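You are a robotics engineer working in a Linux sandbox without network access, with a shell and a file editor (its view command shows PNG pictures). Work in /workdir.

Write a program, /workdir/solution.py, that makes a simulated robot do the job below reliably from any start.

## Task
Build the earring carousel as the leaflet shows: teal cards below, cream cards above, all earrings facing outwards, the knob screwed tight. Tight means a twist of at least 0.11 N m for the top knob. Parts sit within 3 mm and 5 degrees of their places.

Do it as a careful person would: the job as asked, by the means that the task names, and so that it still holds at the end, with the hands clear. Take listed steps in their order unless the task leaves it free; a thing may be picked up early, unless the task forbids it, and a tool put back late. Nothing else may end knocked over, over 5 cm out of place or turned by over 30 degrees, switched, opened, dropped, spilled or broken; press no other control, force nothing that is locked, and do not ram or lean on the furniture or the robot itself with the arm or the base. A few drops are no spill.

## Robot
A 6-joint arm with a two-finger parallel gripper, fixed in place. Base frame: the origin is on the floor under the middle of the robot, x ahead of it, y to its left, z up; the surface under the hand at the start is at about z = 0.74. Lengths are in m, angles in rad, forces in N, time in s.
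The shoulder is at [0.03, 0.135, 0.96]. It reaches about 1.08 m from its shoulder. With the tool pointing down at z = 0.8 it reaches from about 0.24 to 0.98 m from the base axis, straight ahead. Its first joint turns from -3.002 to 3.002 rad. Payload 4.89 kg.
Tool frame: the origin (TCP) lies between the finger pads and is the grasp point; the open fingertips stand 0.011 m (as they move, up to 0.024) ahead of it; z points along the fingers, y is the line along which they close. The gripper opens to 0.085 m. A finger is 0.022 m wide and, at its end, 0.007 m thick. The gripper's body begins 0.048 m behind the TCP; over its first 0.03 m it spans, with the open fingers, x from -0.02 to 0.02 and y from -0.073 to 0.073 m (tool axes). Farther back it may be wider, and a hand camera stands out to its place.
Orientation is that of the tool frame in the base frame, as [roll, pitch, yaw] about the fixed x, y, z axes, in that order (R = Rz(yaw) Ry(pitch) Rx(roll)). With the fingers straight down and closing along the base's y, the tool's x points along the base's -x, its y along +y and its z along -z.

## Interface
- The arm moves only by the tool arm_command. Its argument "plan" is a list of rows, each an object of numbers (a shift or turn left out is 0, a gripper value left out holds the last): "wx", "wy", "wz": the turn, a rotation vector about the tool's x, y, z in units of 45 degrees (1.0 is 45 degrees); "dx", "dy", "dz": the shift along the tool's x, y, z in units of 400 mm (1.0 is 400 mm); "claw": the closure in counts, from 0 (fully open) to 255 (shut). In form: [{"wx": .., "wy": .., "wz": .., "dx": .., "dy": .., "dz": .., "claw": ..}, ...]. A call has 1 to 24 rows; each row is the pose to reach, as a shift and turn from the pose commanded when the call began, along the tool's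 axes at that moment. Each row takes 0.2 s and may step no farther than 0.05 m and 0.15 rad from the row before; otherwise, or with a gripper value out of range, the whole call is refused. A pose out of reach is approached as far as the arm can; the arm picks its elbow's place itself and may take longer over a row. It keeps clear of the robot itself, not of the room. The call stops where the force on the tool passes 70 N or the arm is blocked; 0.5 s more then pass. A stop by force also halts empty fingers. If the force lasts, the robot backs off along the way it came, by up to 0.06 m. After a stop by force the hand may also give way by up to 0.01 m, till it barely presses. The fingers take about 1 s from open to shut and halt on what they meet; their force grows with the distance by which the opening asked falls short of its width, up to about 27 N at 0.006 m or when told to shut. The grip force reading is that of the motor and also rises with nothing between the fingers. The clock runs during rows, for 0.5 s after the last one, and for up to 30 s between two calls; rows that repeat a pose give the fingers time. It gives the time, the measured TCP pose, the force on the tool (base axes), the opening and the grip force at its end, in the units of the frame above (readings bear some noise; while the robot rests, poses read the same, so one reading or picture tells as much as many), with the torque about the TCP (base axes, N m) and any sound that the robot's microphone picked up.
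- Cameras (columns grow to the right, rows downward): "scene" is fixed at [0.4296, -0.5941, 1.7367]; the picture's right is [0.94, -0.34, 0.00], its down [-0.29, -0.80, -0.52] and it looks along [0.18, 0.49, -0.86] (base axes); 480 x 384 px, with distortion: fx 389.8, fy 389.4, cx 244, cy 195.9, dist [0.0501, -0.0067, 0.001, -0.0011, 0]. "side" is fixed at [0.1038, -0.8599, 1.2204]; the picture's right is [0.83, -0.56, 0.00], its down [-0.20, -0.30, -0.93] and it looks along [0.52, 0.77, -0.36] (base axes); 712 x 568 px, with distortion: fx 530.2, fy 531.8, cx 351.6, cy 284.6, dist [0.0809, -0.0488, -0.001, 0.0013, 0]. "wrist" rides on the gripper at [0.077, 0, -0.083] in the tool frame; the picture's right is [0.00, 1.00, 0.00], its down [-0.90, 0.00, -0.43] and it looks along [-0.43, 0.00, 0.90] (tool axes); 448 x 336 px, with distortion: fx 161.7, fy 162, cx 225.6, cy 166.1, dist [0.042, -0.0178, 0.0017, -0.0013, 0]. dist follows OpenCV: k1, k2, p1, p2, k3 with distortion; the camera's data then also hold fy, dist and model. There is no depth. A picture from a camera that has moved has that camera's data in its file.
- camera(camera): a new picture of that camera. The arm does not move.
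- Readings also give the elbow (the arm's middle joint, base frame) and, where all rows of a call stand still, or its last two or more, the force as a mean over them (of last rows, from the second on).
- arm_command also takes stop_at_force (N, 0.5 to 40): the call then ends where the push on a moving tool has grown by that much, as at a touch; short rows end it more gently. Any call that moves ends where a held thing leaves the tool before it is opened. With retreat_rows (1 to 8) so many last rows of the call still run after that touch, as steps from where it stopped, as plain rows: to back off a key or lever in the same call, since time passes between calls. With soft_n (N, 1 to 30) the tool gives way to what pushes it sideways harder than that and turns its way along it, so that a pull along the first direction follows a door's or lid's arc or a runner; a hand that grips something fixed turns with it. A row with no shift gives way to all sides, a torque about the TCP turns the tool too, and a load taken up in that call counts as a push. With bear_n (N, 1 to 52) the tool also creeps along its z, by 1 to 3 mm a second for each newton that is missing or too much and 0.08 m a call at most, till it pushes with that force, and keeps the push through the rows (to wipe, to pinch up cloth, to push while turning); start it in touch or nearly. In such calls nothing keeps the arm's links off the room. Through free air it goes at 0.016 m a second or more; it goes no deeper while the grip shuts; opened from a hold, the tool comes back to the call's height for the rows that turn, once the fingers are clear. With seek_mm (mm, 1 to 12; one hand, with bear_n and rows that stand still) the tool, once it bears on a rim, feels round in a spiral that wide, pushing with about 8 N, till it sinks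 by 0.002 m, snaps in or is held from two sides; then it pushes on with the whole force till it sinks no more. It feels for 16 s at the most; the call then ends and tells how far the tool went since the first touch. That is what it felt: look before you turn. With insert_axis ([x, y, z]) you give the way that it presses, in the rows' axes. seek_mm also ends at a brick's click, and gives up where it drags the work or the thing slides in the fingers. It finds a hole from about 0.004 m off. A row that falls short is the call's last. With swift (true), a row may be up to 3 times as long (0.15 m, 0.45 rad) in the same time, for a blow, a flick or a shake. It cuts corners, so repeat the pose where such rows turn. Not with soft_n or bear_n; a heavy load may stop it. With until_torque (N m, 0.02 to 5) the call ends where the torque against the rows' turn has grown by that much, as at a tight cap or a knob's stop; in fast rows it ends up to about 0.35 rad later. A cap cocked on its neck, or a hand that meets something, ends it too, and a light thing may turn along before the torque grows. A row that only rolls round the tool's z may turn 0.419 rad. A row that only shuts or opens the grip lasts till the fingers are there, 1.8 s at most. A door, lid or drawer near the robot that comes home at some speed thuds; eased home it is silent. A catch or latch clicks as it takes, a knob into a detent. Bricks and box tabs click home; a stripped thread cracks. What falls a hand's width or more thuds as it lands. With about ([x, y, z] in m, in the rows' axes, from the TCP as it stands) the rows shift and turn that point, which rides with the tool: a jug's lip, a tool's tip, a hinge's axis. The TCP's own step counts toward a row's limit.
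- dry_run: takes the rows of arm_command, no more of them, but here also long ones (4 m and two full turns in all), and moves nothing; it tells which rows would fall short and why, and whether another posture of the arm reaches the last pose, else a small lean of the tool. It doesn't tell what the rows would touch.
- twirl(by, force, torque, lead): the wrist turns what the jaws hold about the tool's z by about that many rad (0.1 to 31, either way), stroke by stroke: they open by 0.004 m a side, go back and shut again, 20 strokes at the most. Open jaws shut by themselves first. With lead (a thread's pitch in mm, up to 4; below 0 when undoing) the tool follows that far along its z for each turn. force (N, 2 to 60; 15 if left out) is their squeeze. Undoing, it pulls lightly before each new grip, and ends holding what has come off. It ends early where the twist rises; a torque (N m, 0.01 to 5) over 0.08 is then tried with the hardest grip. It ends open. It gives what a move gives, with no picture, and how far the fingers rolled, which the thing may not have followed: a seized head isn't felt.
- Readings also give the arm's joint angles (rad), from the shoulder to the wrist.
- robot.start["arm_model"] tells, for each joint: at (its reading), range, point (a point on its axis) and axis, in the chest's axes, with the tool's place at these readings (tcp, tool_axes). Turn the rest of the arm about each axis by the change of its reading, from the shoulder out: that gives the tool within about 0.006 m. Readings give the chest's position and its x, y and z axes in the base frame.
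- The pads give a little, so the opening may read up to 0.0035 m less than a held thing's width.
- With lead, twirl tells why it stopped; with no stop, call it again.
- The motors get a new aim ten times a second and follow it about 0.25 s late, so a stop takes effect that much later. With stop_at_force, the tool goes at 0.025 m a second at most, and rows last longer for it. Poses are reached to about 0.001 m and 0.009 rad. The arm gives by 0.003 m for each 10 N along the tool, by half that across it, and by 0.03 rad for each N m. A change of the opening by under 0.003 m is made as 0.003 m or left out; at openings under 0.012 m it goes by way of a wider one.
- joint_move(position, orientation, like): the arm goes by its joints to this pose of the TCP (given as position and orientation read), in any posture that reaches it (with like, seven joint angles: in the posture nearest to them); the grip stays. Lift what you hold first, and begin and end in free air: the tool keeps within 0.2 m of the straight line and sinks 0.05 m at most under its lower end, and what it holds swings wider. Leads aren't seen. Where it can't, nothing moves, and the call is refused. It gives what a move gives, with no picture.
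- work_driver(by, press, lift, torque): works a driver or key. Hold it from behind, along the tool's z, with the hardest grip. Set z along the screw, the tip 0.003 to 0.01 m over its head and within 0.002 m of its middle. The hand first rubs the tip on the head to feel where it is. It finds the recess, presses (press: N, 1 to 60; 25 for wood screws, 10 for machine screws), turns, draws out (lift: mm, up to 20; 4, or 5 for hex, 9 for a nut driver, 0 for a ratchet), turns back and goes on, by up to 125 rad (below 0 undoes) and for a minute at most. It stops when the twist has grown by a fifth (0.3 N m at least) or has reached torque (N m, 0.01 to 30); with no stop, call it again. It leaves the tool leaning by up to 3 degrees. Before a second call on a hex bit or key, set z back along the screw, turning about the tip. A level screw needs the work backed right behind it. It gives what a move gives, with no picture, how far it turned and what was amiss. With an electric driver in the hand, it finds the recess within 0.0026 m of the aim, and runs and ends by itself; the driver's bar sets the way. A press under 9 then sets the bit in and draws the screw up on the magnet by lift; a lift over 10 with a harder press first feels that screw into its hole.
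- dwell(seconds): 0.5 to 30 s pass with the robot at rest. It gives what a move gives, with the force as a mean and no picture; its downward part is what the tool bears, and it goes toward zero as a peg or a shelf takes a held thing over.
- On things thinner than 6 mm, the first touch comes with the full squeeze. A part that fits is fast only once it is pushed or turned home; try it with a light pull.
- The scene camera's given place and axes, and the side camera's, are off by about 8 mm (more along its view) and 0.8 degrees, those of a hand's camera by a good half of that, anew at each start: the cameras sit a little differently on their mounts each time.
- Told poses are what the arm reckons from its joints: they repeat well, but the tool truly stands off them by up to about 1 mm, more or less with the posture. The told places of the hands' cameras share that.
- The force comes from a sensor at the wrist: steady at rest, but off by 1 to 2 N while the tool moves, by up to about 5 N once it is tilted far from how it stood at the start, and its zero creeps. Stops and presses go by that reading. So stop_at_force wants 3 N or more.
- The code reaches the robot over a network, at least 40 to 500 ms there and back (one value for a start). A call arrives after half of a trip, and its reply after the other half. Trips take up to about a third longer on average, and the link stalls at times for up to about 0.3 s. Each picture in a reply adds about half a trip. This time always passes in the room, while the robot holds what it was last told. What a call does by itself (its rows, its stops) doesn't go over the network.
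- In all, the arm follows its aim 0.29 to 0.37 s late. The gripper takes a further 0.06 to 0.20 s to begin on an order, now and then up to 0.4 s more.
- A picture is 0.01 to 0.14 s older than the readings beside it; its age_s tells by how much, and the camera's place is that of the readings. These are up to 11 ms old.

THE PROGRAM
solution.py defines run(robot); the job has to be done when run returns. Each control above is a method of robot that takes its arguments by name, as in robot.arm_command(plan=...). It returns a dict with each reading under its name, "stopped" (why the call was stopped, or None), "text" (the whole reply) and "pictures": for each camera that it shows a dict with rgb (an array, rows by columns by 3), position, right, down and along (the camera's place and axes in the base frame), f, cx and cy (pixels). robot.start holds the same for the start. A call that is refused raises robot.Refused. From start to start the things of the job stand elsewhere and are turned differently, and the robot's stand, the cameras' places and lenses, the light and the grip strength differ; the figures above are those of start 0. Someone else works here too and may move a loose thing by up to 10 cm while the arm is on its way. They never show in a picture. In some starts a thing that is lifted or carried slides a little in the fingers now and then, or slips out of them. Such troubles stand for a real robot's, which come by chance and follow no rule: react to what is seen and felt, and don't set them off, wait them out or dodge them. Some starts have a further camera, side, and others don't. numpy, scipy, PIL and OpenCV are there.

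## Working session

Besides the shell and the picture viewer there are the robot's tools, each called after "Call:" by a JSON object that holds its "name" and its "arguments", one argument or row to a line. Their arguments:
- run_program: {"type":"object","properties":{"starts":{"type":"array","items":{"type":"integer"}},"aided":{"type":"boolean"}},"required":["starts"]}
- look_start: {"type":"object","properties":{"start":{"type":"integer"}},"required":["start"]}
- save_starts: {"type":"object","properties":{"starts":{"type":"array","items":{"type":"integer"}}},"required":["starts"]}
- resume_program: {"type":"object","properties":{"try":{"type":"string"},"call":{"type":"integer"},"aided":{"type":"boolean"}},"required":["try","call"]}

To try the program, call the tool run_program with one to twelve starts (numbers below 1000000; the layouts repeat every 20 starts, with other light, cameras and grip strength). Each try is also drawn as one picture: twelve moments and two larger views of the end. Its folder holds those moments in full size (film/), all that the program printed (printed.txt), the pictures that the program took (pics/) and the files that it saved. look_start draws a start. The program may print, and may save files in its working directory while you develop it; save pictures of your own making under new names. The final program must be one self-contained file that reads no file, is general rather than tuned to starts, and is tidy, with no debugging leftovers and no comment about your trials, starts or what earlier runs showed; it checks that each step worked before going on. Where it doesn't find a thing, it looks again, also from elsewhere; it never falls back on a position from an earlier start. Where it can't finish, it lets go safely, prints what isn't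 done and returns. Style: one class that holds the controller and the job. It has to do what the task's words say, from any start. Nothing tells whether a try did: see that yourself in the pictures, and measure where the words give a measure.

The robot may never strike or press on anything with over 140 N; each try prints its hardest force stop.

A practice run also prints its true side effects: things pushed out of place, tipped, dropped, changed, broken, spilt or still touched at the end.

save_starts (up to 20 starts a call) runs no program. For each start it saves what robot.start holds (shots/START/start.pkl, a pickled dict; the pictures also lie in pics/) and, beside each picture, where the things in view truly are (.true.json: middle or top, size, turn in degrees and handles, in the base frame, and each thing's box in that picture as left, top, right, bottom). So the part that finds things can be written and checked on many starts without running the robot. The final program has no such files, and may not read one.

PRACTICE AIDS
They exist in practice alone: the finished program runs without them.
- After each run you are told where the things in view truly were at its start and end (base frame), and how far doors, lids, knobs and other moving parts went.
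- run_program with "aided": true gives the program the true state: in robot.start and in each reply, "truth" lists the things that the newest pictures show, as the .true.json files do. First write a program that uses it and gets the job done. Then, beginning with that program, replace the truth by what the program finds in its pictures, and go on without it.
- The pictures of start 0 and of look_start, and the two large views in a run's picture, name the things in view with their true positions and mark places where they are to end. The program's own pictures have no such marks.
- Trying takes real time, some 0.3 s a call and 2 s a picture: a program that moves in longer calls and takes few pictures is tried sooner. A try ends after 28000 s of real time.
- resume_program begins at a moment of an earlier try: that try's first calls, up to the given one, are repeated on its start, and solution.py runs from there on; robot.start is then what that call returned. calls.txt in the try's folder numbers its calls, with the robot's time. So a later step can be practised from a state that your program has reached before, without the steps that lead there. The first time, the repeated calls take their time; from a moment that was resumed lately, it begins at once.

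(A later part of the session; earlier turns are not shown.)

```bash
cd /workdir && cat src/d_see.py
```

```text
    # -------------------------------------------------------------------------------------------- seeing

    def snap(self):
        """A picture from the hand's camera. Things in whose place it shows bare table are marked as lost."""
        view = pinhole(self.robot.camera(camera="wrist")["pictures"]["wrist"])
        view.tool = self.tool()
        view.hand = hand_shape(round(np.clip(self.reading["width"], 0, FULL_OPENING) / MM))
        view.usable = view.valid & ~ndimage.binary_dilation(cover(view, view.hand, inverse(self.mount)), iterations=10)
        view.rgb *= self.gains
        view.table = bare_table(view.rgb, view.usable)
        if self.held:
            self.held.pose = view.tool @ self.in_hand
        for thing in self.things:
            if thing.base is None and thing is not self.held and apart(view.tool, thing.pose, 3) < 0.4 and not thing.lost:
                pixels = self.surface(view, thing)
                # Glare on brass can look like the table.
                most = 0.7 if thing.model.solids[0].material == "brass" else 0.25
                thing.lost = len(pixels) > 30 and pick_pixels(view.table, pixels).mean() > most
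        self.last_view = view
        return view

    def camera(self, view):
        return view.tool @ self.mount

    def in_the_way(self, view, thing):
        """The hand and the other things that may overlap a thing in a view, with their poses in the camera's frame."""
        into = inverse(self.camera(view))

        def cone(other):
            centre = apply(into @ other.pose, other.model.centre)
            return unit(centre), np.arcsin(min(other.model.extent / np.linalg.norm(centre), 1))

        axis, spread = cone(thing)
        return [(view.hand, inverse(self.mount))] + [
            (other.model, into @ other.pose) for other in self.things
            if other is not thing and not other.lost
            and np.arccos(min(cone(other)[0] @ axis, 1)) < cone(other)[1] + spread]

    def fit(self, group, views, spread, reaches, pivot=None):
        """Finds the motion of a rigid group of things that suits the views best, without making it.

        spread gives the plausible shift and turn along the pivot's axes. Returns the motion, and the numbers of
        edge points that confirm it and that should have.
        """
        if pivot is None:
            pivot = group[0].pose if leaning(group[0].pose) < 10 * DEG else shift(*middle(group[0]))
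        free = np.flatnonzero(spread)

        def motion(values):
            return pivot @ nudge(np.eye(6)[:, free] @ values) @ inverse(pivot)

        def placer(into, pose):
            return lambda values: into @ motion(values) @ pose

        sights = [(view, thing.model, placer(inverse(self.camera(view)), thing.pose), self.in_the_way(view, thing))
                  for view in views for thing in group]
        values, confirmed, expected = align(sights, np.asarray(spread)[free], reaches)
        return motion(values), confirmed, expected

    def surface(self, view, thing):
        return visible_surface(view, thing.model, inverse(self.camera(view)) @ thing.pose, self.in_the_way(view, thing))

    def colours(self, thing, views):
        """The colours that the views show where a thing is thought to be."""
        pixels = [(view, self.surface(view, thing)) for view in views]
        return np.vstack([np.zeros((0, 3))] + [colours_at(view, p[None])[0] for view, p in pixels if len(p)])

    def showing(self, view, thing):
        """How many edge points of a thing a view shows."""
        pose = inverse(self.camera(view)) @ thing.pose
        return sum(len(edge[0]) for edge in visible_edges(view, thing.model, pose, self.in_the_way(view, thing)))

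    def riders(self, thing):
        """A thing and all that stands in or on it."""
        return [thing] + [rider for other in self.things if other.base is thing for rider in self.riders(other)]

    def bearer(self, thing):
        """What stands on the table under a thing; the thing itself if it is loose."""
        return self.bearer(thing.base) if thing.base else thing

    def displace(self, thing, motion):
        for rider in self.riders(thing):
            rider.pose = motion @ rider.pose

    def measure(self, thing, views, spread=LOOSE, least=0.55):
        """Corrects a thing's pose from views. Returns whether they show it about where it was thought to be."""
        group = [thing] + [rider for rider in self.riders(thing)[1:] if "card" not in rider.name]
        motion, confirmed, expected = self.fit(group, views, spread, (6, 3, 2, 2))
        if confirmed < least * expected + 6:
            return False
        self.displace(thing, motion)
        return True

    def look_at(self, things, distance=0.22, shun=()):
        """Takes a picture from a clear pose that shows these things well, turned away from the views to shun."""
        focus = np.mean([apply(thing.pose, thing.model.solids[0].centre) for thing in things], axis=0)
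        obstacles = self.obstacles(self.held)
        options = []
        for yaw, tilt, scale in product(np.arange(0, 360, 30) * DEG, np.array([-20, 0, 25]) * DEG, (1, 1.3, 1.7)):
            camera = hand_at([0, 0, 0], yaw, tilt) @ self.mount @ turn(x=10 * DEG)
            pose = hand_at(focus - scale * distance * camera[:3, 2] - camera[:3, 3], yaw, tilt)
            if any(unit(focus - self.camera(view)[:3, 3]) @ camera[:3, 2] > 0.9 for view in shun):
                continue
            if self.can_reach(pose) and self.gaps(pose, FULL_OPENING, obstacles, loaded=True).min() > 0.9 * ROOM:
                view = SimpleNamespace(**{**vars(self.last_view), "tool": pose, "hand": hand_shape(85)})
                fronts = [unit(self.camera(view)[:3, 3] - focus) @ thing.pose[:3, 0]
                          for thing in things if "card" in thing.name and thing.base]
                worth = sum(np.log(self.showing(view, thing) + 1) for thing in things) / len(things)
                options.append((self.detour(pose) - worth - min(fronts, default=0), pose))
        if not options:
            raise RuntimeError(f"there is no clear view of the {things[0].name}")
        self.travel(min(options, key=lambda option: option[0])[1], None if self.held else FULL_OPENING)
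        return self.snap()

    # -------------------------------------------------------------------------------------------- finding the things

    def map_table(self, views, height=0.0, masks=None):
        """For each cell at a height over the table: in how many views it lies before bare table, and in any at all."""
        bare, seen = np.zeros(MAP_SIZE), np.zeros(MAP_SIZE)
        for view, mask in zip(views, masks or [view.table for view in views]):
            camera = self.camera(view)
            near = np.linalg.norm(MAP_POINTS - camera[:2, 3], axis=-1) < 1.3 * (camera[2, 3] - self.table - height)
            bare += near & onto_map(view, camera, mask, self.table + height)
            seen += near & onto_map(view, camera, view.usable, self.table + height)
        return bare, seen

    def sweep(self, offset=0.0):
        """Pictures from high above. Places that have turned out not to be over the table are left out."""
        stations = [hand_at([r * np.cos(b), r * np.sin(b), self.table + TALLEST + 0.07], b)
                    for r, step in ((0.46, 36), (0.8, 22)) for b in (np.arange(-4, 4) + offset) * step * DEG]
        stations = [self.within_reach(pose) for pose in stations if abs(heading(pose @ DOWN)) < 85 * DEG]
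        views = []
        while stations:
            pose = stations.pop(np.argmin([self.detour(station) for station in stations]))
            bare, seen = self.map_table(views)
            below = np.linalg.norm(MAP_POINTS - pose[:2, 3], axis=-1) < 0.12
            if np.mean(((bare > 0) | (seen == 0))[below]) > 0.3:
                self.travel(pose, None if self.held else FULL_OPENING)
                views.append(self.snap())
        return views

    def spot(self, thing, views):
        """The likeliest place on the table for a thing in these views, as (score, pose)."""
        model, before = thing.model, thing.pose
        bare, seen = self.map_table(views, model.solids[0].centre[2])
        taken = np.where(seen > 0, 1 - bare / np.maximum(seen, 1), 1) ** 2
        yaws = np.arange(0, np.pi, 4 * DEG) if thing.name == "rack" else [0.0]
        rest = [other for other in self.things if other.base is None and other is not thing and other is not self.held]
        found = [(0.0, before)]
        for point, yaw in footprint_peaks(taken, model, yaws, 6):
            thing.pose = shift(*point, self.table) @ turn(z=yaw)
            if any(overlap(thing, other) for other in rest):
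                continue
            near = sorted(views, key=lambda view: -len(self.surface(view, thing)) / apart(view.tool, thing.pose, 3))[:4]
            thing.pose = self.fit([thing], near, LOOSE * [1, 1, 0, 0, 0, len(yaws) > 1], (4,))[0] @ thing.pose
            colour = likeness(self.colours(thing, near), model.solids[0].material)
            if colour < 0.2:
                continue
            if "tier" in thing.name:
                self.scan_yaw(thing, near[:2])
            motion, confirmed, expected = self.fit([thing], near, LOOSE, (3, 2, 2))
            found.append((colour * confirmed / (expected + 10), motion @ thing.pose))
        thing.pose = before
        return max(found, key=lambda entry: entry[0])

    def scan_yaw(self, tier, views):
        """Turns a tier's model to where its slots meet those in the views."""
        centre, trials = tier.pose, []
        for angle in np.arange(-45, 45, 6) * DEG:
            tier.pose = centre @ turn(z=angle)
            trials.append((sum(self.fit([tier], [view], LOOSE / 3, (2, 2))[1] for view in views), angle))
        tier.pose = centre
        self.displace(tier, centre @ turn(z=max(trials)[1]) @ inverse(centre))

    def discover(self, names, views, least):
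        """Adds the named things to the known ones, the plainest first. Adds views until all are found."""
        wanted = [make(name, np.eye(4)) for name in names]
        offsets = [0.5, 0.25]
        while wanted:
            spots = [self.spot(thing, views) for thing in wanted]
            best = np.argmax([score for score, _ in spots])
            if spots[best][0] > least:
                wanted[best].pose = spots[best][1]
                self.things.append(wanted.pop(best))
            elif offsets:
                views += self.sweep(offsets.pop(0))
            else:
                raise RuntimeError(f"the {wanted[0].name} is nowhere to be seen")

    def calibrate(self, views):
        """Finds the camera's true place on the hand, and the table's height, from many views of the known things."""
        def stand(k, values):
            x, y, yaw = values[7 + 3 * k:10 + 3 * k]
            return shift(x, y, values[6]) @ self.things[k].pose @ turn(z=yaw)

        def placer(view, k):
            return lambda values: inverse(self.camera(view) @ nudge(values[:6])) @ stand(k, values)

        sights = [(view, thing.model, placer(view, k), self.in_the_way(view, thing))
                  for view in views for k, thing in enumerate(self.things) if apart(view.tool, thing.pose) < 0.45]
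        spread = [5 * MM] * 3 + [0.6 * DEG] * 3 + [1 * MM] + [10 * MM, 10 * MM, 5 * DEG] * len(self.things)
        values, confirmed, expected = align(sights, spread, (5, 3, 2, 2))
        for k, thing in enumerate(self.things):
            thing.pose = stand(k, values)
        self.mount = self.mount @ nudge(values[:6])
        self.table += values[6]
        return confirmed / (expected + 1)

    def map_clutter(self, views):
        """Maps all else that stands on the table, as columns that reach as high as the views can't rule out."""
        bare, seen = self.map_table(views)
        regions = ndimage.label(bare > 0)[0]
        self.free_table = regions == 1 + np.bincount(regions.ravel())[1:].argmax()
        points = MAP_POINTS[self.free_table]
        rim = cv2.convexHull(np.stack(cells_of(np.vstack([points, 1.1 * points]))[::-1], axis=-1).astype(np.int32))
        known = np.zeros(MAP_SIZE, bool)
        for thing in self.things:
            known[cells_of(apply(thing.pose, thing.model.skin))] = True
        unknown = (cv2.fillConvexPoly(np.zeros(MAP_SIZE, np.uint8), rim, 1) > 0) & (seen > 0) & (bare == 0)
        standing = unknown = ndimage.binary_opening(unknown & (ndimage.distance_transform_edt(~known) > 5), iterations=2)
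        top = np.zeros(MAP_SIZE)
        for height in np.arange(0.02, TALLEST, 0.02):
            top[standing] = self.table + height
            standing = standing & (self.map_table(views, height)[0] == 0)
        self.clutter_top = ndimage.maximum_filter(top, 2 * int((ROOM + LINK_RADIUS / 2) / CELL) + 1)
        self.clutter_gap = -depth_within(unknown)
        self.map_edge(views)

    def map_edge(self, views):
        """Finds the table's edge that faces the robot: its middle, with x pointing off the table, and its length."""
        corners = cv2.boxPoints(cv2.minAreaRect(MAP_POINTS[self.free_table].astype(np.float32))).astype(float)
        middles = (corners + np.roll(corners, 1, axis=0)) / 2
        outward = unit(middles - corners.mean(axis=0))
        side = np.argmin(outward @ corners.mean(axis=0))
        self.edge = shift(*middles[side], self.table) @ turn(z=np.arctan2(*outward[side, ::-1]))
        self.edge_length = np.linalg.norm(corners[side] - corners[side - 1])
        above = [view for view in views if (inverse(self.edge) @ self.camera(view))[0, 3] < 0]
        motion = self.fit([make("table edge", self.edge)], above, [6 * MM, 0, 0, 0, 0, 1 * DEG], (6, 3, 2))[0]
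        self.edge = motion @ self.edge

    def read_rack(self, rack):
        """Adds the cards that stand in a rack, and tells their colours from a look at their faces."""
        if rack.pose[:2, 0] @ rack.pose[:2, 3] > 0:
            rack.pose = rack.pose @ turn(z=np.pi)
        cards = [make("teal card", rack.pose @ seat, rack) for seat in rack.model.seats]
        self.things += cards
        views = []
        while cards and len(views) < 3:
            views.append(self.look_at(cards, 0.26, views))
            self.measure(rack, views)
            for card in cards:
                colours = self.colours(card, views)
                score, colour = max((likeness(colours, colour), colour) for colour in ("teal", "cream"))
                card.name = f"{colour} card" if score > 0.3 and len(colours) > 40 else "other card"
                card.model = SHAPES[card.name] if len(colours) > 40 else card.model
                card.face = self.face(card, views[-1])
            cards = [card for card in cards if len(self.colours(card, views)) <= 40]

    def survey(self):
        """Finds all the parts and whatever else is on the table, and calibrates the camera on the way."""
        self.things = []
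        views = self.sweep()
        self.discover(["foot", "large tier", "small tier"], views, 0.15)
        self.calibrate(views)
        self.discover(["rack", "rack"], views, 0.5)
        self.map_clutter(views)
        close = []
        for _ in range(3):
            close.append(self.look_at([self.named("large tier")], 0.26, close))
        for tier in self.named("large tier"), self.named("small tier"):
            self.scan_yaw(tier, sorted(views + close, key=lambda view: -self.showing(view, tier))[:2])
        if self.calibrate(views + close) < 0.7:
            raise RuntimeError("the pictures do not agree with each other")
        self.discover(["ring", "spacer", "knob"], views, 0.3)
        self.map_clutter(views)
        for rack in [thing for thing in self.things if thing.name == "rack"]:
            self.read_rack(rack)

    def named(self, name):
        return next(thing for thing in self.things if thing.name == name)

    def find_again(self, thing):
        """Finds a rack or the foot when it is not where it was: first nearby, then all over the table."""
        views, before = [], thing.pose
        for attempt in range(4):
            if attempt < 2:
                views += [self.look_at([thing], 0.36, views)]
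            else:
                views += self.sweep(attempt / 4)
            score, pose = self.spot(thing, views)
            if score > 0.45:
                angle = wrap(heading(pose) - heading(before), np.pi) if thing.name == "rack" else 0.0
                self.displace(thing, shift(*(pose - before)[:3, 3]) @ before @ turn(z=angle) @ inverse(before))
                thing.lost = False
                for tier in [rider for rider in self.riders(thing) if "tier" in rider.name]:
                    self.scan_yaw(tier, [self.look_at([tier], 0.24)])
                return
        raise RuntimeError(f"the {thing.name} is nowhere to be seen")

    def weigh_pixels(self, view, thing):
        """Notes in a view how much each pixel speaks for or against a lost thing, and what may hide it there."""
        view.camera = self.camera(view)
        lines = sight_lines(view) @ view.camera[:3, :3].T

        def cells_at(height):
            return cells_of(view.camera[:3, 3] + lines * (height - view.camera[2, 3]) / np.minimum(lines[..., 2:], -1e-3))

        foreign = depth_within(self.table_top())[cells_at(self.table)] < 4 * MM
        for height in np.arange(self.table + 0.04, view.camera[2, 3], 0.04):
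            foreign |= ((self.clutter_gap < 0) & (self.clutter_top > height))[cells_at(height)]
        rival = np.maximum(view.table, 0.85 * foreign)
        view.depth = np.full(view.valid.shape, np.inf)
        for other in self.things:
            if not other.lost and other is not self.held:
                depth = depth_image(view, other.model, inverse(view.camera) @ other.pose)
                material = other.model.solids[0].material
                alike = resemblance(view.rgb, material) if material else 0.8
                rival = np.maximum(rival, alike * ndimage.binary_dilation(np.isfinite(depth), iterations=2))
                view.depth = np.minimum(view.depth, depth)
        view.evidence = (resemblance(view.rgb, thing.model.solids[0].material) - rival) * view.usable
        view.evidence[[0, -1]] = view.evidence[:, [0, -1]] = 0

    def free_seats(self, carrier, but=None):
        """The empty slots of a rack or tier."""
        cards = [rider for rider in self.riders(carrier)[1:] if rider is not but]
        return [seat for seat in carrier.model.seats if all(apart(card.pose, carrier.pose @ seat) > 20 * MM for card in cards)]

    def guesses(self, thing, views):
        """Poses that suit the views, as (pose, freedom, base): at rest on the table, in a slot, on the rod, anyhow."""
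        model, random, foot = thing.model, np.random.default_rng(0), self.named("foot")
        eyes = np.vstack([np.tile(view.camera[:3, 3], (np.sum(view.evidence > 0.4), 1)) for view in views])
        lines = np.vstack([sight_lines(view)[view.evidence > 0.4] @ view.camera[:3, :3].T for view in views])
        if len(lines) < 10:
            return

        def seeds(heights):
            chosen = random.integers(len(lines), size=len(heights))
            return eyes[chosen] + lines[chosen] * ((heights - eyes[chosen, 2]) / np.minimum(lines[chosen, 2], -0.1))[:, None]

        def breed(turns, centres, freedom):
            return best_silhouette(views, model, turns, centres, freedom, self.table), np.array(freedom)

        yaws = Rotation.from_rotvec(random.uniform(0, 2 * np.pi, (3000, 1)) * [0, 0, 1])
        for tip in [-QUARTER] if "card" in thing.name else [0] if "tier" in thing.name else [0, QUARTER]:
            height = apply(resting(model, turn(y=tip), [0, 0, self.table]), model.centre)[2]
            yield *breed(yaws * Rotation.from_rotvec([0, tip, 0]), seeds(np.full(3000, height)), [1, 1, 0, 0, 0, 1]), None
        yield *breed(Rotation.random(12000, 0), seeds(self.table + 0.22 * random.random(12000) ** 3), [1] * 6), None
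        if "card" in thing.name:
            for carrier in self.things:
                for seat in self.free_seats(carrier, thing) if hasattr(carrier.model, "seats") else []:
                    yield carrier.pose @ seat, np.zeros(6), carrier
        else:
            heights = random.uniform(SEAT_HEIGHT[thing.name], foot.model.height, (3000, 1)) * [0, 0, 1]
            yield *breed(yaws, foot.pose[:3, 3] + model.centre + heights, [0, 0, 1, 0, 0, 1]), foot

    def search(self, thing, views):
        """Moves a lost thing's model to where it explains the views best. Returns how well its edges are confirmed."""
        def worth(pose):
            turns, centres = Rotation.from_matrix(pose[None, :3, :3]), apply(pose, [thing.model.centre])
            return np.ravel(silhouette_worth(views, thing.model, turns, centres, self.table))

        best = 0.0, 0.0, thing.pose, None
        for pose, freedom, base in list(self.guesses(thing, views)):
            if worth(pose)[0] < max(0.2 * worth(pose)[1], 1e-4) or np.linalg.norm(pose[:3, 3] - self.shoulder) > 1.1:
                continue
            thing.pose = pose
            near = sorted(views, key=lambda view: -self.showing(view, thing))[:3]
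            if "tier" in thing.name:
                self.scan_yaw(thing, near[:2])
            spread = np.where(freedom, [3 * MM] * 3 + [5 * DEG] * 3, [0.5 * MM] * 2 + [0, 0, 0, 0.5 * DEG])
            motion, confirmed, expected = self.fit([thing], near, spread, (4, 3, 2, 2), shift(*middle(thing)))
            share = confirmed / (expected + 5)
            merit = worth(motion @ thing.pose)[0] * (0.3 + share) * (0.85 if freedom.all() else 1)
            if merit > best[0]:
                best = merit, share, motion @ thing.pose, base
        thing.pose, thing.base = best[2:]
        return best[1]

    def locate(self, thing):
        """Finds a loose part, however it has come to lie: first near where it was, then all over the table."""
        before, views, share = thing.pose, [], 0.0
        below = resting(thing.model, np.eye(4), [*middle(thing)[:2], self.table])
        for attempt in range(12):
            if share < 0.4:
                share, thing.pose, thing.base = 0.0, below, None
            if attempt in (4, 8) and not share:
                new = self.sweep(attempt / 16)
            else:
                new = [self.look_at([thing], (0.19 if share else 0.27) + thing.model.radius, views[-2:])]
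            for view in new:
                self.weigh_pixels(view, thing)
            views += new
            aimed, share = middle(thing), self.search(thing, views)
            steady = attempt and len(new) == 1 and np.linalg.norm(middle(thing) - aimed) < 40 * MM
            if steady and share > max(0.72 - 0.04 * attempt, 0.4):
                thing.lost = False
                self.orient(thing, views[-2:], before)
                return
        thing.pose, thing.base = below, None
        raise RuntimeError(f"the {thing.name} is nowhere to be seen")

    def face(self, card, view):
        """The front of a card as a view shows it: log colours against its ground colour, nan where it is not seen."""
        pose = inverse(self.camera(view)) @ card.pose
        eye = inverse(pose)[:3, 3]
        points = np.array(list(product([1], np.arange(-23, 24, 2), np.arange(3, 66, 2)))) * MM
        pixels = project(view, apply(pose, points))
        seen = pick_pixels(view.valid, pixels) & unhidden(points, eye, pose, self.in_the_way(view, card), 2 * MM)
        if seen.sum() < 100 or unit(eye - card.model.centre)[0] < 0.25:
            return np.full((len(points), 3), np.nan)
        colours = np.log(np.maximum(colours_at(view, pixels[None])[0], 0) + 10)
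        return np.where(seen[:, None], colours - np.median(colours[seen], axis=0), np.nan)

    def orient(self, thing, views, before):
        """Settles which end of a part is its top and which side of a card its front, where the outline can't tell."""
        if "tier" in thing.name:
            return
        poses, merits = [thing.pose @ half for half in turned_over(thing.model)], []
        for thing.pose in poses:
            if "card" in thing.name:
                faces = [face for face in (self.face(thing, view) for view in views) if np.isfinite(face).any()]
                merit = max((correlation(face, thing.face) - 0.35 for face in faces), default=0.0)
                merits.append(merit - 0.02 * np.linalg.norm(step_between(before, thing.pose)[3:]))
            else:
                merits.append(0.01 * thing.pose[2, 2] + (thing.name == "knob") * self.hole_shows(thing, views))
        thing.pose = poses[np.argmax(merits)]

    def hole_shows(self, knob, views):
        """Above zero if the views show the knob's hole where it should be, or no hole on its top."""
        total = 0.0
        for view, (height, sign) in product(views, [(0.0, -1), (knob.model.height, 1)]):
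            pose = inverse(self.camera(view)) @ knob.pose @ shift(z=height)
            if sign * unit(inverse(pose)[:3, 3])[2] > 0.25:
                rings = [cylinder(radius, 0, 0) for radius in (1, 8)]
                inner, outer = (np.median(colours_at(view, project(view, apply(pose, ring))[None])) for ring in rings)
                total += sign * (inner / outer - 0.75)
        return total

    def find_lost(self):
        for thing in sorted(self.things, key=lambda thing: -thing.model.extent):
            if thing.lost:
                self.find_again(thing) if thing.name in ("foot", "rack") else self.locate(thing)
```

```bash
cd /workdir && cat src/e_job.py
```

```text
    # -------------------------------------------------------------------------------------------- handling

    def grips(self, thing):
        """Ways to hold a thing, as (tool pose in its frame, lean). Its axis runs through the ends of the pads."""
        model, card = thing.model, "card" in thing.name
        hand = hand_shape(round((model.width + SPARE) / MM))
        points, own = np.vstack([hand.fingers, hand.body]), cKDTree(model.skin)
        frame, hold, least, yaws, tilts = np.eye(4), model.hold, 0.0, [-QUARTER, QUARTER] if card else YAWS, TILTS
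        if not card and leaning(thing.pose) > 40 * DEG:
            # A part that has tipped over is taken across its waist, from just above what it lies on.
            waist, ground = apply(thing.pose, [0, 0, model.waist]), apply(thing.pose, model.skin)[:, 2].min()
            frame = inverse(thing.pose) @ shift(*waist[:2], ground) @ turn(z=np.arctan2(*thing.pose[1::-1, 2]))
            hold, least, tilts = 2 * MM, waist[2] - ground, WIDE_TILTS
            yaws = YAWS if leaning(thing.pose) > 175 * DEG else [0, np.pi]
        for yaw, tilt in product(yaws, tilts):
            height = max(hold + 12 * MM * np.cos(tilt) + 11 * MM * abs(np.sin(tilt)), least)
            grip = frame @ hand_at([0, 0, height], yaw, tilt) @ shift(z=12 * MM - fingertip(model.width))
            if own.query(apply(grip, points), distance_upper_bound=ROOM)[0].min() > 4 * MM:
                yield grip, tilt

    def approach(self, thing, distance):
        """The shift from a grip on a thing to where the hand comes from: above, but for a card along its plane."""
        return shift(*distance * thing.pose[:3, 2]) if "card" in thing.name else shift(z=distance)

    def choose_grip(self, thing, goals, liking, leeway=0.0):
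        """The easiest grip with which a thing can be taken and brought to one of the goals: cost, grip, goal's index."""
        obstacles, efforts = self.obstacles(thing), {}

        def effort(pose, opening):
            key = tuple(pose[:3].round(3).ravel())
            if key not in efforts:
                free = self.can_reach(shift(z=HOVER) @ pose)
                efforts[key] = self.effort(pose, opening, obstacles, leeway) if free else np.inf
            return efforts[key]

        best = np.inf, None, None
        for grip, tilt in self.grips(thing):
            cost, start = liking(tilt), thing.pose @ grip
            if cost < best[0]:
                cost += effort(start, thing.model.width + SPARE) + self.detour(start)
            if cost < best[0] and leaning(thing.pose) > 10 * DEG:
                cost += effort(self.approach(thing, HOVER) @ start, thing.model.width + SPARE)
            for index, goal in enumerate(goals if cost < best[0] else []):
                end = goal @ grip
                if abs(end[2, 1]) < 0.2 and end[2, 2] < -0.3:
                    total = cost + effort(end, self.release_opening(thing)) + 3 * max(end[2, 2] + 0.65, 0)
                    total += 0.06 * abs(self.polar(end)[3] - self.polar(start)[3])
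                    if total < best[0]:
                        best = total, grip, index
        return best

    def release_opening(self, thing):
        return 13 * MM if "card" in thing.name else thing.model.width + SPARE

    def grasp(self, thing, grip):
        """Closes the fingers on a thing. One that stands upright is measured on the way down."""
        if grip is None:
            raise RuntimeError(f"there is no clear way to take the {thing.name}")
        views, card = [], "card" in thing.name
        standing = thing.base is not None if card else leaning(thing.pose) < 3 * DEG
        for height in (3.5 * HOVER, HOVER) if standing and not card else (HOVER,):
            self.travel(self.within_reach(self.approach(thing, height) @ thing.pose @ grip), thing.model.width + SPARE)
            if standing:
                views.append(self.snap())
                measured = self.bearer(thing)
                measured.lost |= not self.measure(measured, views, LOOSE / 10 if thing.base else LOOSE, 0.4)
            for other in self.things:
                if other.lost:
                    raise RuntimeError(f"the {other.name} is not where it was")
        self.glide(self.approach(thing, HOVER - 8 * MM) @ thing.pose @ grip)
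        arrived = self.glide(thing.pose @ grip, 5 * MM, stop_at_force=6)
        if arrived:
            self.set_opening(0.0)
        if not (arrived and self.gripping(thing)):
            thing.lost = True
            self.set_opening(thing.model.width + SPARE)
            self.glide(self.approach(thing, HOVER) @ self.aim)
            raise RuntimeError(f"the fingers did not close on the {thing.name}")

    def pick(self, thing, grip):
        """Takes a thing and lifts it clear."""
        self.grasp(thing, grip)
        source, base = thing.pose, thing.base
        self.held, self.in_hand, thing.base = thing, centred(inverse(self.tool()) @ source), None
        self.rise(SLOT_DEPTH + thing.model.sag + 5 * MM if "card" in thing.name else HOVER, 8 * MM)
        if "card" not in thing.name and leaning(source) < 3 * DEG:
            self.check_hold(self.snap())
            if self.held_height(source) < HOVER - 6 * MM and base is None:
                self.set_down(source)
                raise RuntimeError(f"the {thing.name} slid in the fingers")

    def check_hold(self, view):
        """Measures how an upright held part sits between the pads, in case it has slid or turned."""
        thing, start = self.held, self.held.pose
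        across = start[:3, :3].T @ view.tool[:3, 1]
        contact = shift(z=(thing.model.hold + thing.model.height) / 2) @ turn(z=np.arctan2(-across[0], across[1]))
        before = self.fit([thing], [view], np.zeros(6), (2,))[1]
        best = before + 2, start
        for sag in np.arange(0, min(thing.model.height - thing.model.hold, 30 * MM), 6 * MM):
            thing.pose = shift(z=-sag) @ start
            motion, confirmed, expected = self.fit([thing], [view], SLIDE, (6, 3, 2, 2), start @ contact)
            if confirmed > max(0.4 * expected, best[0]):
                best = confirmed, motion @ thing.pose
            if confirmed > 0.85 * expected:
                break
        # A small change in height is more likely an error of sight than a slide.
        rise = best[1][2, 3] - start[2, 3]
        thing.pose = shift(z=-rise * (rise > -1.5 * MM)) @ best[1]
        self.in_hand = inverse(view.tool) @ thing.pose

    def holding_at(self, pose, height=0.0):
        """The tool's pose that puts the held thing at a height above a pose."""
        return shift(z=height) @ pose @ inverse(self.in_hand)

    def held_height(self, pose):
        return (self.tool() @ self.in_hand)[2, 3] - pose[2, 3]

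    def let_go(self, pose, base):
        thing, self.held = self.held, None
        thing.pose, thing.base = pose, base
        self.set_opening(self.release_opening(thing))
        self.rise(HOVER)

    def free_spots(self, thing):
        """Roomy points on the bare table in easy reach, the best first. Being near the thing counts a little."""
        points, room = MAP_POINTS[::10, ::10].reshape(-1, 2), self.room(thing)[::10, ::10].ravel()
        merit = (np.minimum(room, 0.15) - 0.3 * np.abs(np.linalg.norm(points - self.shoulder[:2], axis=1) - 0.55)
                 - 0.1 * np.linalg.norm(points - thing.pose[:2, 3], axis=1))
        return [[*point, self.table] for point in points[np.argsort(-merit)[:30:10]]]

    def set_down(self, pose):
        """Lowers the held thing to a pose until it or the fingers touch, and lets go."""
        if apart(self.aim, self.holding_at(pose)) > 3 * MM or abs(leaning(self.aim) - leaning(self.holding_at(pose))) > 3 * DEG:
            self.travel(self.holding_at(pose, self.held.model.sag + 12 * MM))
        self.glide(self.holding_at(pose, -2 * MM), 3 * MM, stop_at_force=4)
        self.let_go(pose, None)

    def hover_over(self, carrier, seat, height):
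        """Brings the held thing over its seat and measures both afresh. Returns the seat's pose as seen from there."""
        for attempt in range(3):
            self.travel(self.holding_at(carrier.pose @ seat, height))
            view = self.snap()
            if "card" not in self.held.name:
                self.check_hold(view)
            centre = carrier.pose[:3, 3]
            if self.measure(carrier, [view], LOOSE / 10, 0.35):
                goal = carrier.pose @ seat
                self.displace(carrier, shift(*centre - carrier.pose[:3, 3]))
                return goal
            self.find_again(self.bearer(carrier))
        raise RuntimeError(f"the {carrier.name} can't be made out")

    def enter(self, carrier, seat, rim, depth, offsets, force):
        """Lowers the held thing until it is so deep past a rim, whose height over the seat is given.

        Where it lands on the rim, it is measured again and tried a little aside. Returns where it is heading.
        """
        landings, hover = {}, rim + self.held.model.sag + 5 * MM
        for offset in offsets:
            if landings and min(landings.values()) < max(landings.values()) - depth:
                offset = min(landings, key=landings.get)
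            goal = self.hover_over(carrier, seat, hover) @ shift(*np.multiply(offset, MM))
            if self.glide(self.holding_at(goal, rim + 3 * MM), 4 * MM, stop_at_force=force + 2):
                self.glide(self.holding_at(goal, rim - depth - 4 * MM), 1.6 * MM, stop_at_force=force)
            height = self.tool()[2, 3]
            if height < max([self.holding_at(goal, rim)[2, 3], *landings.values()]) - depth:
                return goal
            landings[offset] = height
            self.rise(hover - self.held_height(goal))
        raise RuntimeError(f"the {self.held.name} does not go in")

    def slot_in(self, carrier, seat):
        """Puts the held card into a slot of a rack or tier."""
        goal = self.enter(carrier, seat, SLOT_DEPTH, 5 * MM, CARD_OFFSETS, 3)
        self.glide(self.holding_at(goal, 0.5 * MM), 2 * MM, stop_at_force=5)
        self.let_go(carrier.pose @ seat, carrier)

    # -------------------------------------------------------------------------------------------- things that lie awkwardly

    def move_part(self, thing, leeway):
        """Puts a part on an open place, as nearly upright as one grip allows. Returns whether a grip was found."""
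        for tip in (0, QUARTER) if leaning(thing.pose) > 40 * DEG and "tier" not in thing.name else (0,):
            rolls = YAWS + np.arctan2(*thing.pose[2, 1::-1]) if tip else [0, ]
            goals = [resting(thing.model, turn(z=yaw) @ turn(y=tip) @ turn(z=roll), spot)
                     for spot in self.free_spots(thing) for yaw in YAWS[::2] for roll in rolls]
            if thing.name in ("ring", "spacer"):
                goals += [goal @ turned_over(thing.model)[1] for goal in goals]
            _, grip, index = self.choose_grip(thing, [shift(z=10 * MM) @ goal for goal in goals], lambda tilt: 0.0, leeway)
            if grip is not None:
                upright = leaning(thing.pose) < 3 * DEG
                self.pick(thing, grip)
                self.set_down(goals[index])
                thing.lost = not upright
                return True
        return False

    def rack_seats(self, card):
        """The empty slots of both racks as (rack, seat), with the card facing either way."""
        return [(rack, seat @ turn(z=yaw)) for rack in self.things if rack.name == "rack"
                for seat in self.free_seats(rack, card) for yaw in (0, np.pi)]

    def move_card(self, card, leeway):
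        """Stands a card in a rack. Returns whether a grip was found."""
        seats = [(rack, seat) for rack, seat in self.rack_seats(card) if apart(card.pose, rack.pose @ seat) > 20 * MM]
        _, grip, index = self.choose_grip(card, [rack.pose @ seat for rack, seat in seats], abs, leeway)
        if grip is not None:
            self.pick(card, grip)
            self.slot_in(*seats[index])
        return grip is not None

    def lay_flat(self):
        """Lays the held card on the open table, face up, by leaning it back on its lower edge."""
        card = self.held
        goals = [resting(card.model, turn(z=yaw) @ turn(y=-35 * DEG), spot) for spot in self.free_spots(card) for yaw in YAWS]
        obstacles = self.obstacles(card)
        self.set_down(min(goals, key=lambda goal: self.effort(self.holding_at(goal), 30 * MM, obstacles)
                          + self.detour(self.holding_at(goal))))
        card.lost = True

    def drag(self, card, motions, holds, opening):
        """Presses the fingertips on a card and takes it through as many of these motions as there is room for.

        A hold is a spot on the card, and the hand's yaw and tilt. Returns whether any hold served.
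        """
        obstacles, best = self.obstacles(card), (np.inf, [])
        for spot, yaw, tilt in holds:
            start = hand_at(apply(card.pose, spot) + [0, 0, MM], yaw, tilt)
            start = start @ shift(np.sign(tilt) * 11 * MM, 0, -fingertip(opening))
            path = [motion @ start for motion in motions]
            cost = 30 * np.linalg.norm(spot - holds[0][0]) + 4 * abs(tilt) + self.detour(start)
            if cost - len(path) / 2 < best[0] and self.can_reach(shift(z=HOVER) @ start):
                efforts = list(takewhile(np.isfinite, (self.effort(pose, opening, obstacles, 20 * MM) for pose in path[::3])))
                path = path[:3 * len(efforts)]
                if len(path) >= min(5, len(motions)):
                    best = min(best, (cost + np.mean(efforts) - len(path) / 2, path), key=lambda option: option[0])
        path = best[1]
        if path:
            self.travel(shift(z=HOVER / 2) @ path[0], opening)
            self.glide(shift(z=self.table - apply(path[0], hand_shape(round(opening / MM)).fingers)[:, 2].min()) @ path[0],
                       3 * MM, stop_at_force=3)
            level = shift(z=self.aim[2, 3] - path[0][2, 3] - PRESS_DEPTH)
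            self.drive([level @ path[0]] * 2, stop_at_force=20)
            self.drive([level @ pose for pose in path], stop_at_force=9)
            card.pose = self.aim @ inverse(level @ path[0]) @ card.pose
            self.rise(HOVER, 8 * MM)
        return bool(path)

    def shove(self, card, points, spots):
        """Slides a card along a level path, with the shut fingers on one of these spots."""
        lengths = lengths_along(points)
        places = resample(points, lengths, np.linspace(0, lengths[-1], int(lengths[-1] / (4 * MM)) + 2))[:72]
        holds = [(spot, yaw, tilt) for tilt in TILTS[[0, 3, 4]] for spot in spots for yaw in YAWS]
        return self.drag(card, [shift(*place - places[0]) for place in places], holds, 0.0)

    def swivel(self, card, angle):
        """Turns a flat card about its middle, with the fingers on both its ends."""
        centre, lengthwise = middle(card), np.arctan2(*card.pose[1::-1, 2])
        motions = [shift(*centre) @ turn(z=a) @ shift(*-centre) for a in np.linspace(0, angle, int(abs(angle) / 0.08) + 2)]
        return self.drag(card, motions, [(card.model.centre, lengthwise + yaw, 0.0) for yaw in (-QUARTER, QUARTER)],
                         TURNING_OPENING)

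    def overhang(self, card, goals, liking):
        """The best pose for a flat card with its top over the table's edge, to be taken to one of the goals from."""
        def cost(pose):
            card.pose = pose
            return self.choose_grip(card, goals, liking)[0]

        tipped = turn(y=QUARTER) @ turn(z=np.pi * (card.pose[2, 0] > 0))
        lying = resting(card.model, tipped, [OVERHANG - card.model.height / 2, 0, MM])
        start, room, best = card.pose, self.room(card), (np.inf, None)
        places = [self.edge @ shift(y=y) for y in np.arange(0.1, self.edge_length - 0.1, 0.05) - self.edge_length / 2]
        for place in sorted(places, key=lambda place: apart(place, start)):
            total = 2 * apart(place, start) if room[cells_of(apply(place, [-0.085, 0, 0]))] > 0.06 else np.inf
            for skew in -8 * DEG, 8 * DEG:
                total += cost(place @ turn(z=skew) @ lying) / 2 if total < best[0] else np.inf
            best = min(best, (total, place @ lying), key=lambda option: option[0])
        card.pose = start
        return best[1]

    def slide_card(self, card, goals, liking):
        """Slides a card that can't be gripped: into the open, up to the table's edge, and at last part way over it."""
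        spots = [np.array([0, y, z]) * MM for y in (0, -16, 16) for z in (34, 22, 46, 9, 59)]
        if abs(card.pose[2, 0]) < 0.98 or middle(card)[2] > self.table + 6 * MM:
            spots.sort(key=lambda spot: apply(card.pose, spot)[2])
            card.lost = True
            return self.shove(card, self.route(card, middle(card), self.free_spots(card)[0])[:8], spots)
        goal = self.overhang(card, goals, liking)
        for _ in range(12 if goal is not None else 0):
            end = apply(goal, card.model.centre)
            angle = wrap(np.arctan2(*goal[1::-1, 2]) - np.arctan2(*card.pose[1::-1, 2]))
            if np.linalg.norm(end - middle(card)) > RUN_UP + 25 * MM:
                moved = self.shove(card, self.route(card, middle(card), end - RUN_UP * self.edge[:3, 0]), spots)
            elif abs(angle) > 7 * DEG:
                moved = self.swivel(card, angle)
            else:
                moved = self.shove(card, np.array([middle(card), end])[:, :2], spots[1:2])
            if not moved:
                break
            card.lost = not self.measure(card, [self.look_at([card], 0.2)])
            self.find_lost()
            if self.choose_grip(card, goals, liking)[1] is not None:
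                return True
        return False

    def fetch(self, thing, carrier, seats, liking):
        """Picks a thing up for one of a carrier's seats and returns that seat. Where no grip serves, moves it first."""
        for _ in range(8):
            self.find_lost()
            goals, card = [carrier.pose @ seat for seat in seats], "card" in thing.name
            for leeway in 0.0, 30 * MM:
                if card or leaning(thing.pose) < 3 * DEG:
                    _, grip, index = self.choose_grip(thing, goals, liking, leeway)
                    if grip is not None:
                        self.pick(thing, grip)
                        return seats[index]
                if self.move_card(thing, leeway) if card else self.move_part(thing, leeway):
                    break
            else:
                if not (card and thing.base is None and self.slide_card(thing, goals, liking)):
                    break
        raise RuntimeError(f"there is no clear way to take the {thing.name}")

    def recover(self):
        """Empties the hand and brings it into free air after a setback."""
        thing = self.held
        if thing and self.gripping(thing):
            foot = self.named("foot")
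            threaded = apart(self.aim @ self.in_hand, foot.pose) < 15 * MM
            self.rise(max(SLOT_DEPTH, threaded * (foot.model.height + HOVER - self.held_height(foot.pose))), 8 * MM)
            if "card" in thing.name:
                self.lay_flat()
            else:
                self.set_down(shift(*self.free_spots(thing)[0]) @ turn(z=heading(self.aim @ self.in_hand)))
                thing.lost = True
        else:
            if thing:
                self.held, thing.pose, thing.lost = None, self.aim @ self.in_hand, True
            self.set_opening(min(self.reading["width"] + SPARE, FULL_OPENING))
            self.rise(HOVER)

    # -------------------------------------------------------------------------------------------- the job

    def check_seated(self, thing):
        """Looks at a part that should be in its place. If it is not seen there, it counts as lost."""
        views = []
        for _ in range(3):
            views.append(self.look_at([thing], 0.2 + 0.8 * thing.model.radius, views))
            self.measure(self.bearer(thing), views[-1:])
            if "tier" in thing.name:
                self.measure(thing, views[-1:], LOOSE * [0.03, 0.03, 0, 0, 0, 1])
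            spread = SLACK if "card" in thing.name else [0.3 * MM, 0.3 * MM, 5 * MM, 0, 0, 0]
            motion, confirmed, expected = self.fit([thing], views[-1:], spread, (6, 3, 2, 2))
            off = step_between(thing.pose, motion @ thing.pose)
            if confirmed > 0.4 * expected + 4 and np.linalg.norm(off[:3]) < 3 * MM and np.linalg.norm(off[3:]) < 5 * DEG:
                return views[-1]
        thing.lost = True
        raise RuntimeError(f"the {thing.name} is not seen in its place")

    def stack(self, name):
        """Threads a part onto the rod and lowers it all the way. The tiers' pockets are set parallel."""
        self.find_lost()
        thing, foot = self.named(name), self.named("foot")
        yaws = YAWS
        if name == "small tier":
            yaws = heading(self.named("large tier").pose) - heading(foot.pose) + QUARTER * np.arange(4)
        seats = [shift(z=SEAT_HEIGHT[name]) @ turn(z=yaw) for yaw in yaws]
        off = min((step_between(foot.pose @ seat, thing.pose) for seat in seats), key=lambda step: abs(step[5]))
        if thing.base is foot and abs(off[2]) < 2 * MM and (name != "small tier" or abs(off[5]) < 2 * DEG):
            thing.pose = foot.pose @ shift(z=SEAT_HEIGHT[name]) @ turn(z=heading(thing.pose) - heading(foot.pose))
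        else:
            seat = self.fetch(thing, foot, seats, lambda tilt: 0.5 * abs(tilt - 5 * DEG))
            goal = self.enter(foot, seat, foot.model.height - SEAT_HEIGHT[name], STUD_LENGTH + 4 * MM, ROUND_OFFSETS, 8)
            for _ in range(3):
                self.glide(self.holding_at(goal, -1 * MM), 10 * MM, stop_at_force=10)
                if self.held_height(goal) < 2.5 * MM:
                    break
            self.let_go(foot.pose @ seat, foot)
        self.check_seated(thing)

    def screw_knob(self):
        """Sets the knob on the stud and turns it tight."""
        def straight(tilt):
            return np.inf if tilt else 0.0

        self.find_lost()
        knob, foot = self.named("knob"), self.named("foot")
        seats = [shift(z=SEAT_HEIGHT["knob"]) @ turn(z=yaw) for yaw in YAWS]
        if knob.base is foot and leaning(knob.pose) < 3 * DEG:
            self.grasp(knob, self.choose_grip(knob, [knob.pose], straight)[1])
        else:
            self.enter(foot, self.fetch(knob, foot, seats, straight), foot.model.height - SEAT_HEIGHT["knob"], 4 * MM,
                       ROUND_OFFSETS, 4)
        self.held, knob.pose, knob.base = None, foot.pose @ seats[0], foot
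        stops = 0
        for _ in range(8):
            self.reading = self.robot.twirl(by=25, force=15, torque=TIGHT, lead=1.0)
            self.aim, self.opening = self.tool(), self.reading["width"]
            stops += "torque asked" in (self.reading["stopped"] or "")
            if stops == 2:
                break
        else:
            knob.lost = True
            raise RuntimeError("the knob does not get tight")
        self.rise(HOVER)
        self.check_seated(knob)

    def read_card(self, card):
        """Looks at the front of a card in a slot. Returns whether it stands on its feet rather than on its head."""
        sides = []
        for card.pose in card.pose, card.pose @ turn(z=np.pi):
            face = self.face(card, self.check_seated(card))
            sides.append((pattern(face), card.pose, face))
            if pattern(face) > 0.15:
                break
        _, card.pose, face = max(sides, key=lambda side: side[0])
        if correlation(face[::-1], card.face) > max(correlation(face, card.face) + 0.1, 0.3):
            return False
        card.face = face if card.base.name == "rack" else card.face
        return True

    def hang_card(self, colour, tier_name):
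        """Moves one card of a colour into a free pocket of a tier, earrings outwards."""
        def hanging():
            return card.base is tier and card.pose[:2, 0] @ (card.pose - tier.pose)[:2, 3] > 0

        self.find_lost()
        tier = self.named(tier_name)
        cards = [thing for thing in self.things if thing.name == f"{colour} card" and not thing.done]
        if not cards:
            raise RuntimeError(f"no {colour} card is left")
        card = max(cards, key=lambda card: (card.base is None or card.base.name != "rack", np.hypot(*card.pose[:2, 3])))
        for _ in range(4):
            if card.base and not self.read_card(card):
                self.pick(card, self.choose_grip(card, [card.pose], abs, 30 * MM)[1])
                self.lay_flat()
            elif hanging():
                card.done = True
                return
            self.slot_in(tier, self.fetch(card, tier, self.free_seats(tier, card), lambda tilt: abs(tilt - 30 * DEG) / 2))
        raise RuntimeError(f"the {colour} card does not hang right")

    def build(self):
        steps = [("finding the parts", self.survey),
                 ("the ring", lambda: self.stack("ring")),
                 ("the large tier", lambda: self.stack("large tier")),
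                 *[(f"teal card {k + 1}", lambda: self.hang_card("teal", "large tier")) for k in range(4)],
                 ("the spacer", lambda: self.stack("spacer")),
                 ("the small tier", lambda: self.stack("small tier")),
                 ("the knob", self.screw_knob),
                 *[(f"cream card {k + 1}", lambda: self.hang_card("cream", "small tier")) for k in range(4)]]
        while steps and self.persist(*steps[0]):
            steps.pop(0)
        self.persist("clearing the hand", self.recover)
        print("Not done: " + ", ".join(name for name, _ in steps) if steps else "The carousel is built.")

    def persist(self, name, step):
        """Tries a step until it has worked, recovering from each setback. Returns whether it has."""
        for attempt in range(ATTEMPTS):
            try:
                if attempt:
                    self.recover()
                step()
                return True
            except (RuntimeError, self.robot.Refused) as trouble:
                print(f"Setback at {name}: {trouble}.")
        return False


def run(robot):
    CarouselBuilder(robot).build()
```

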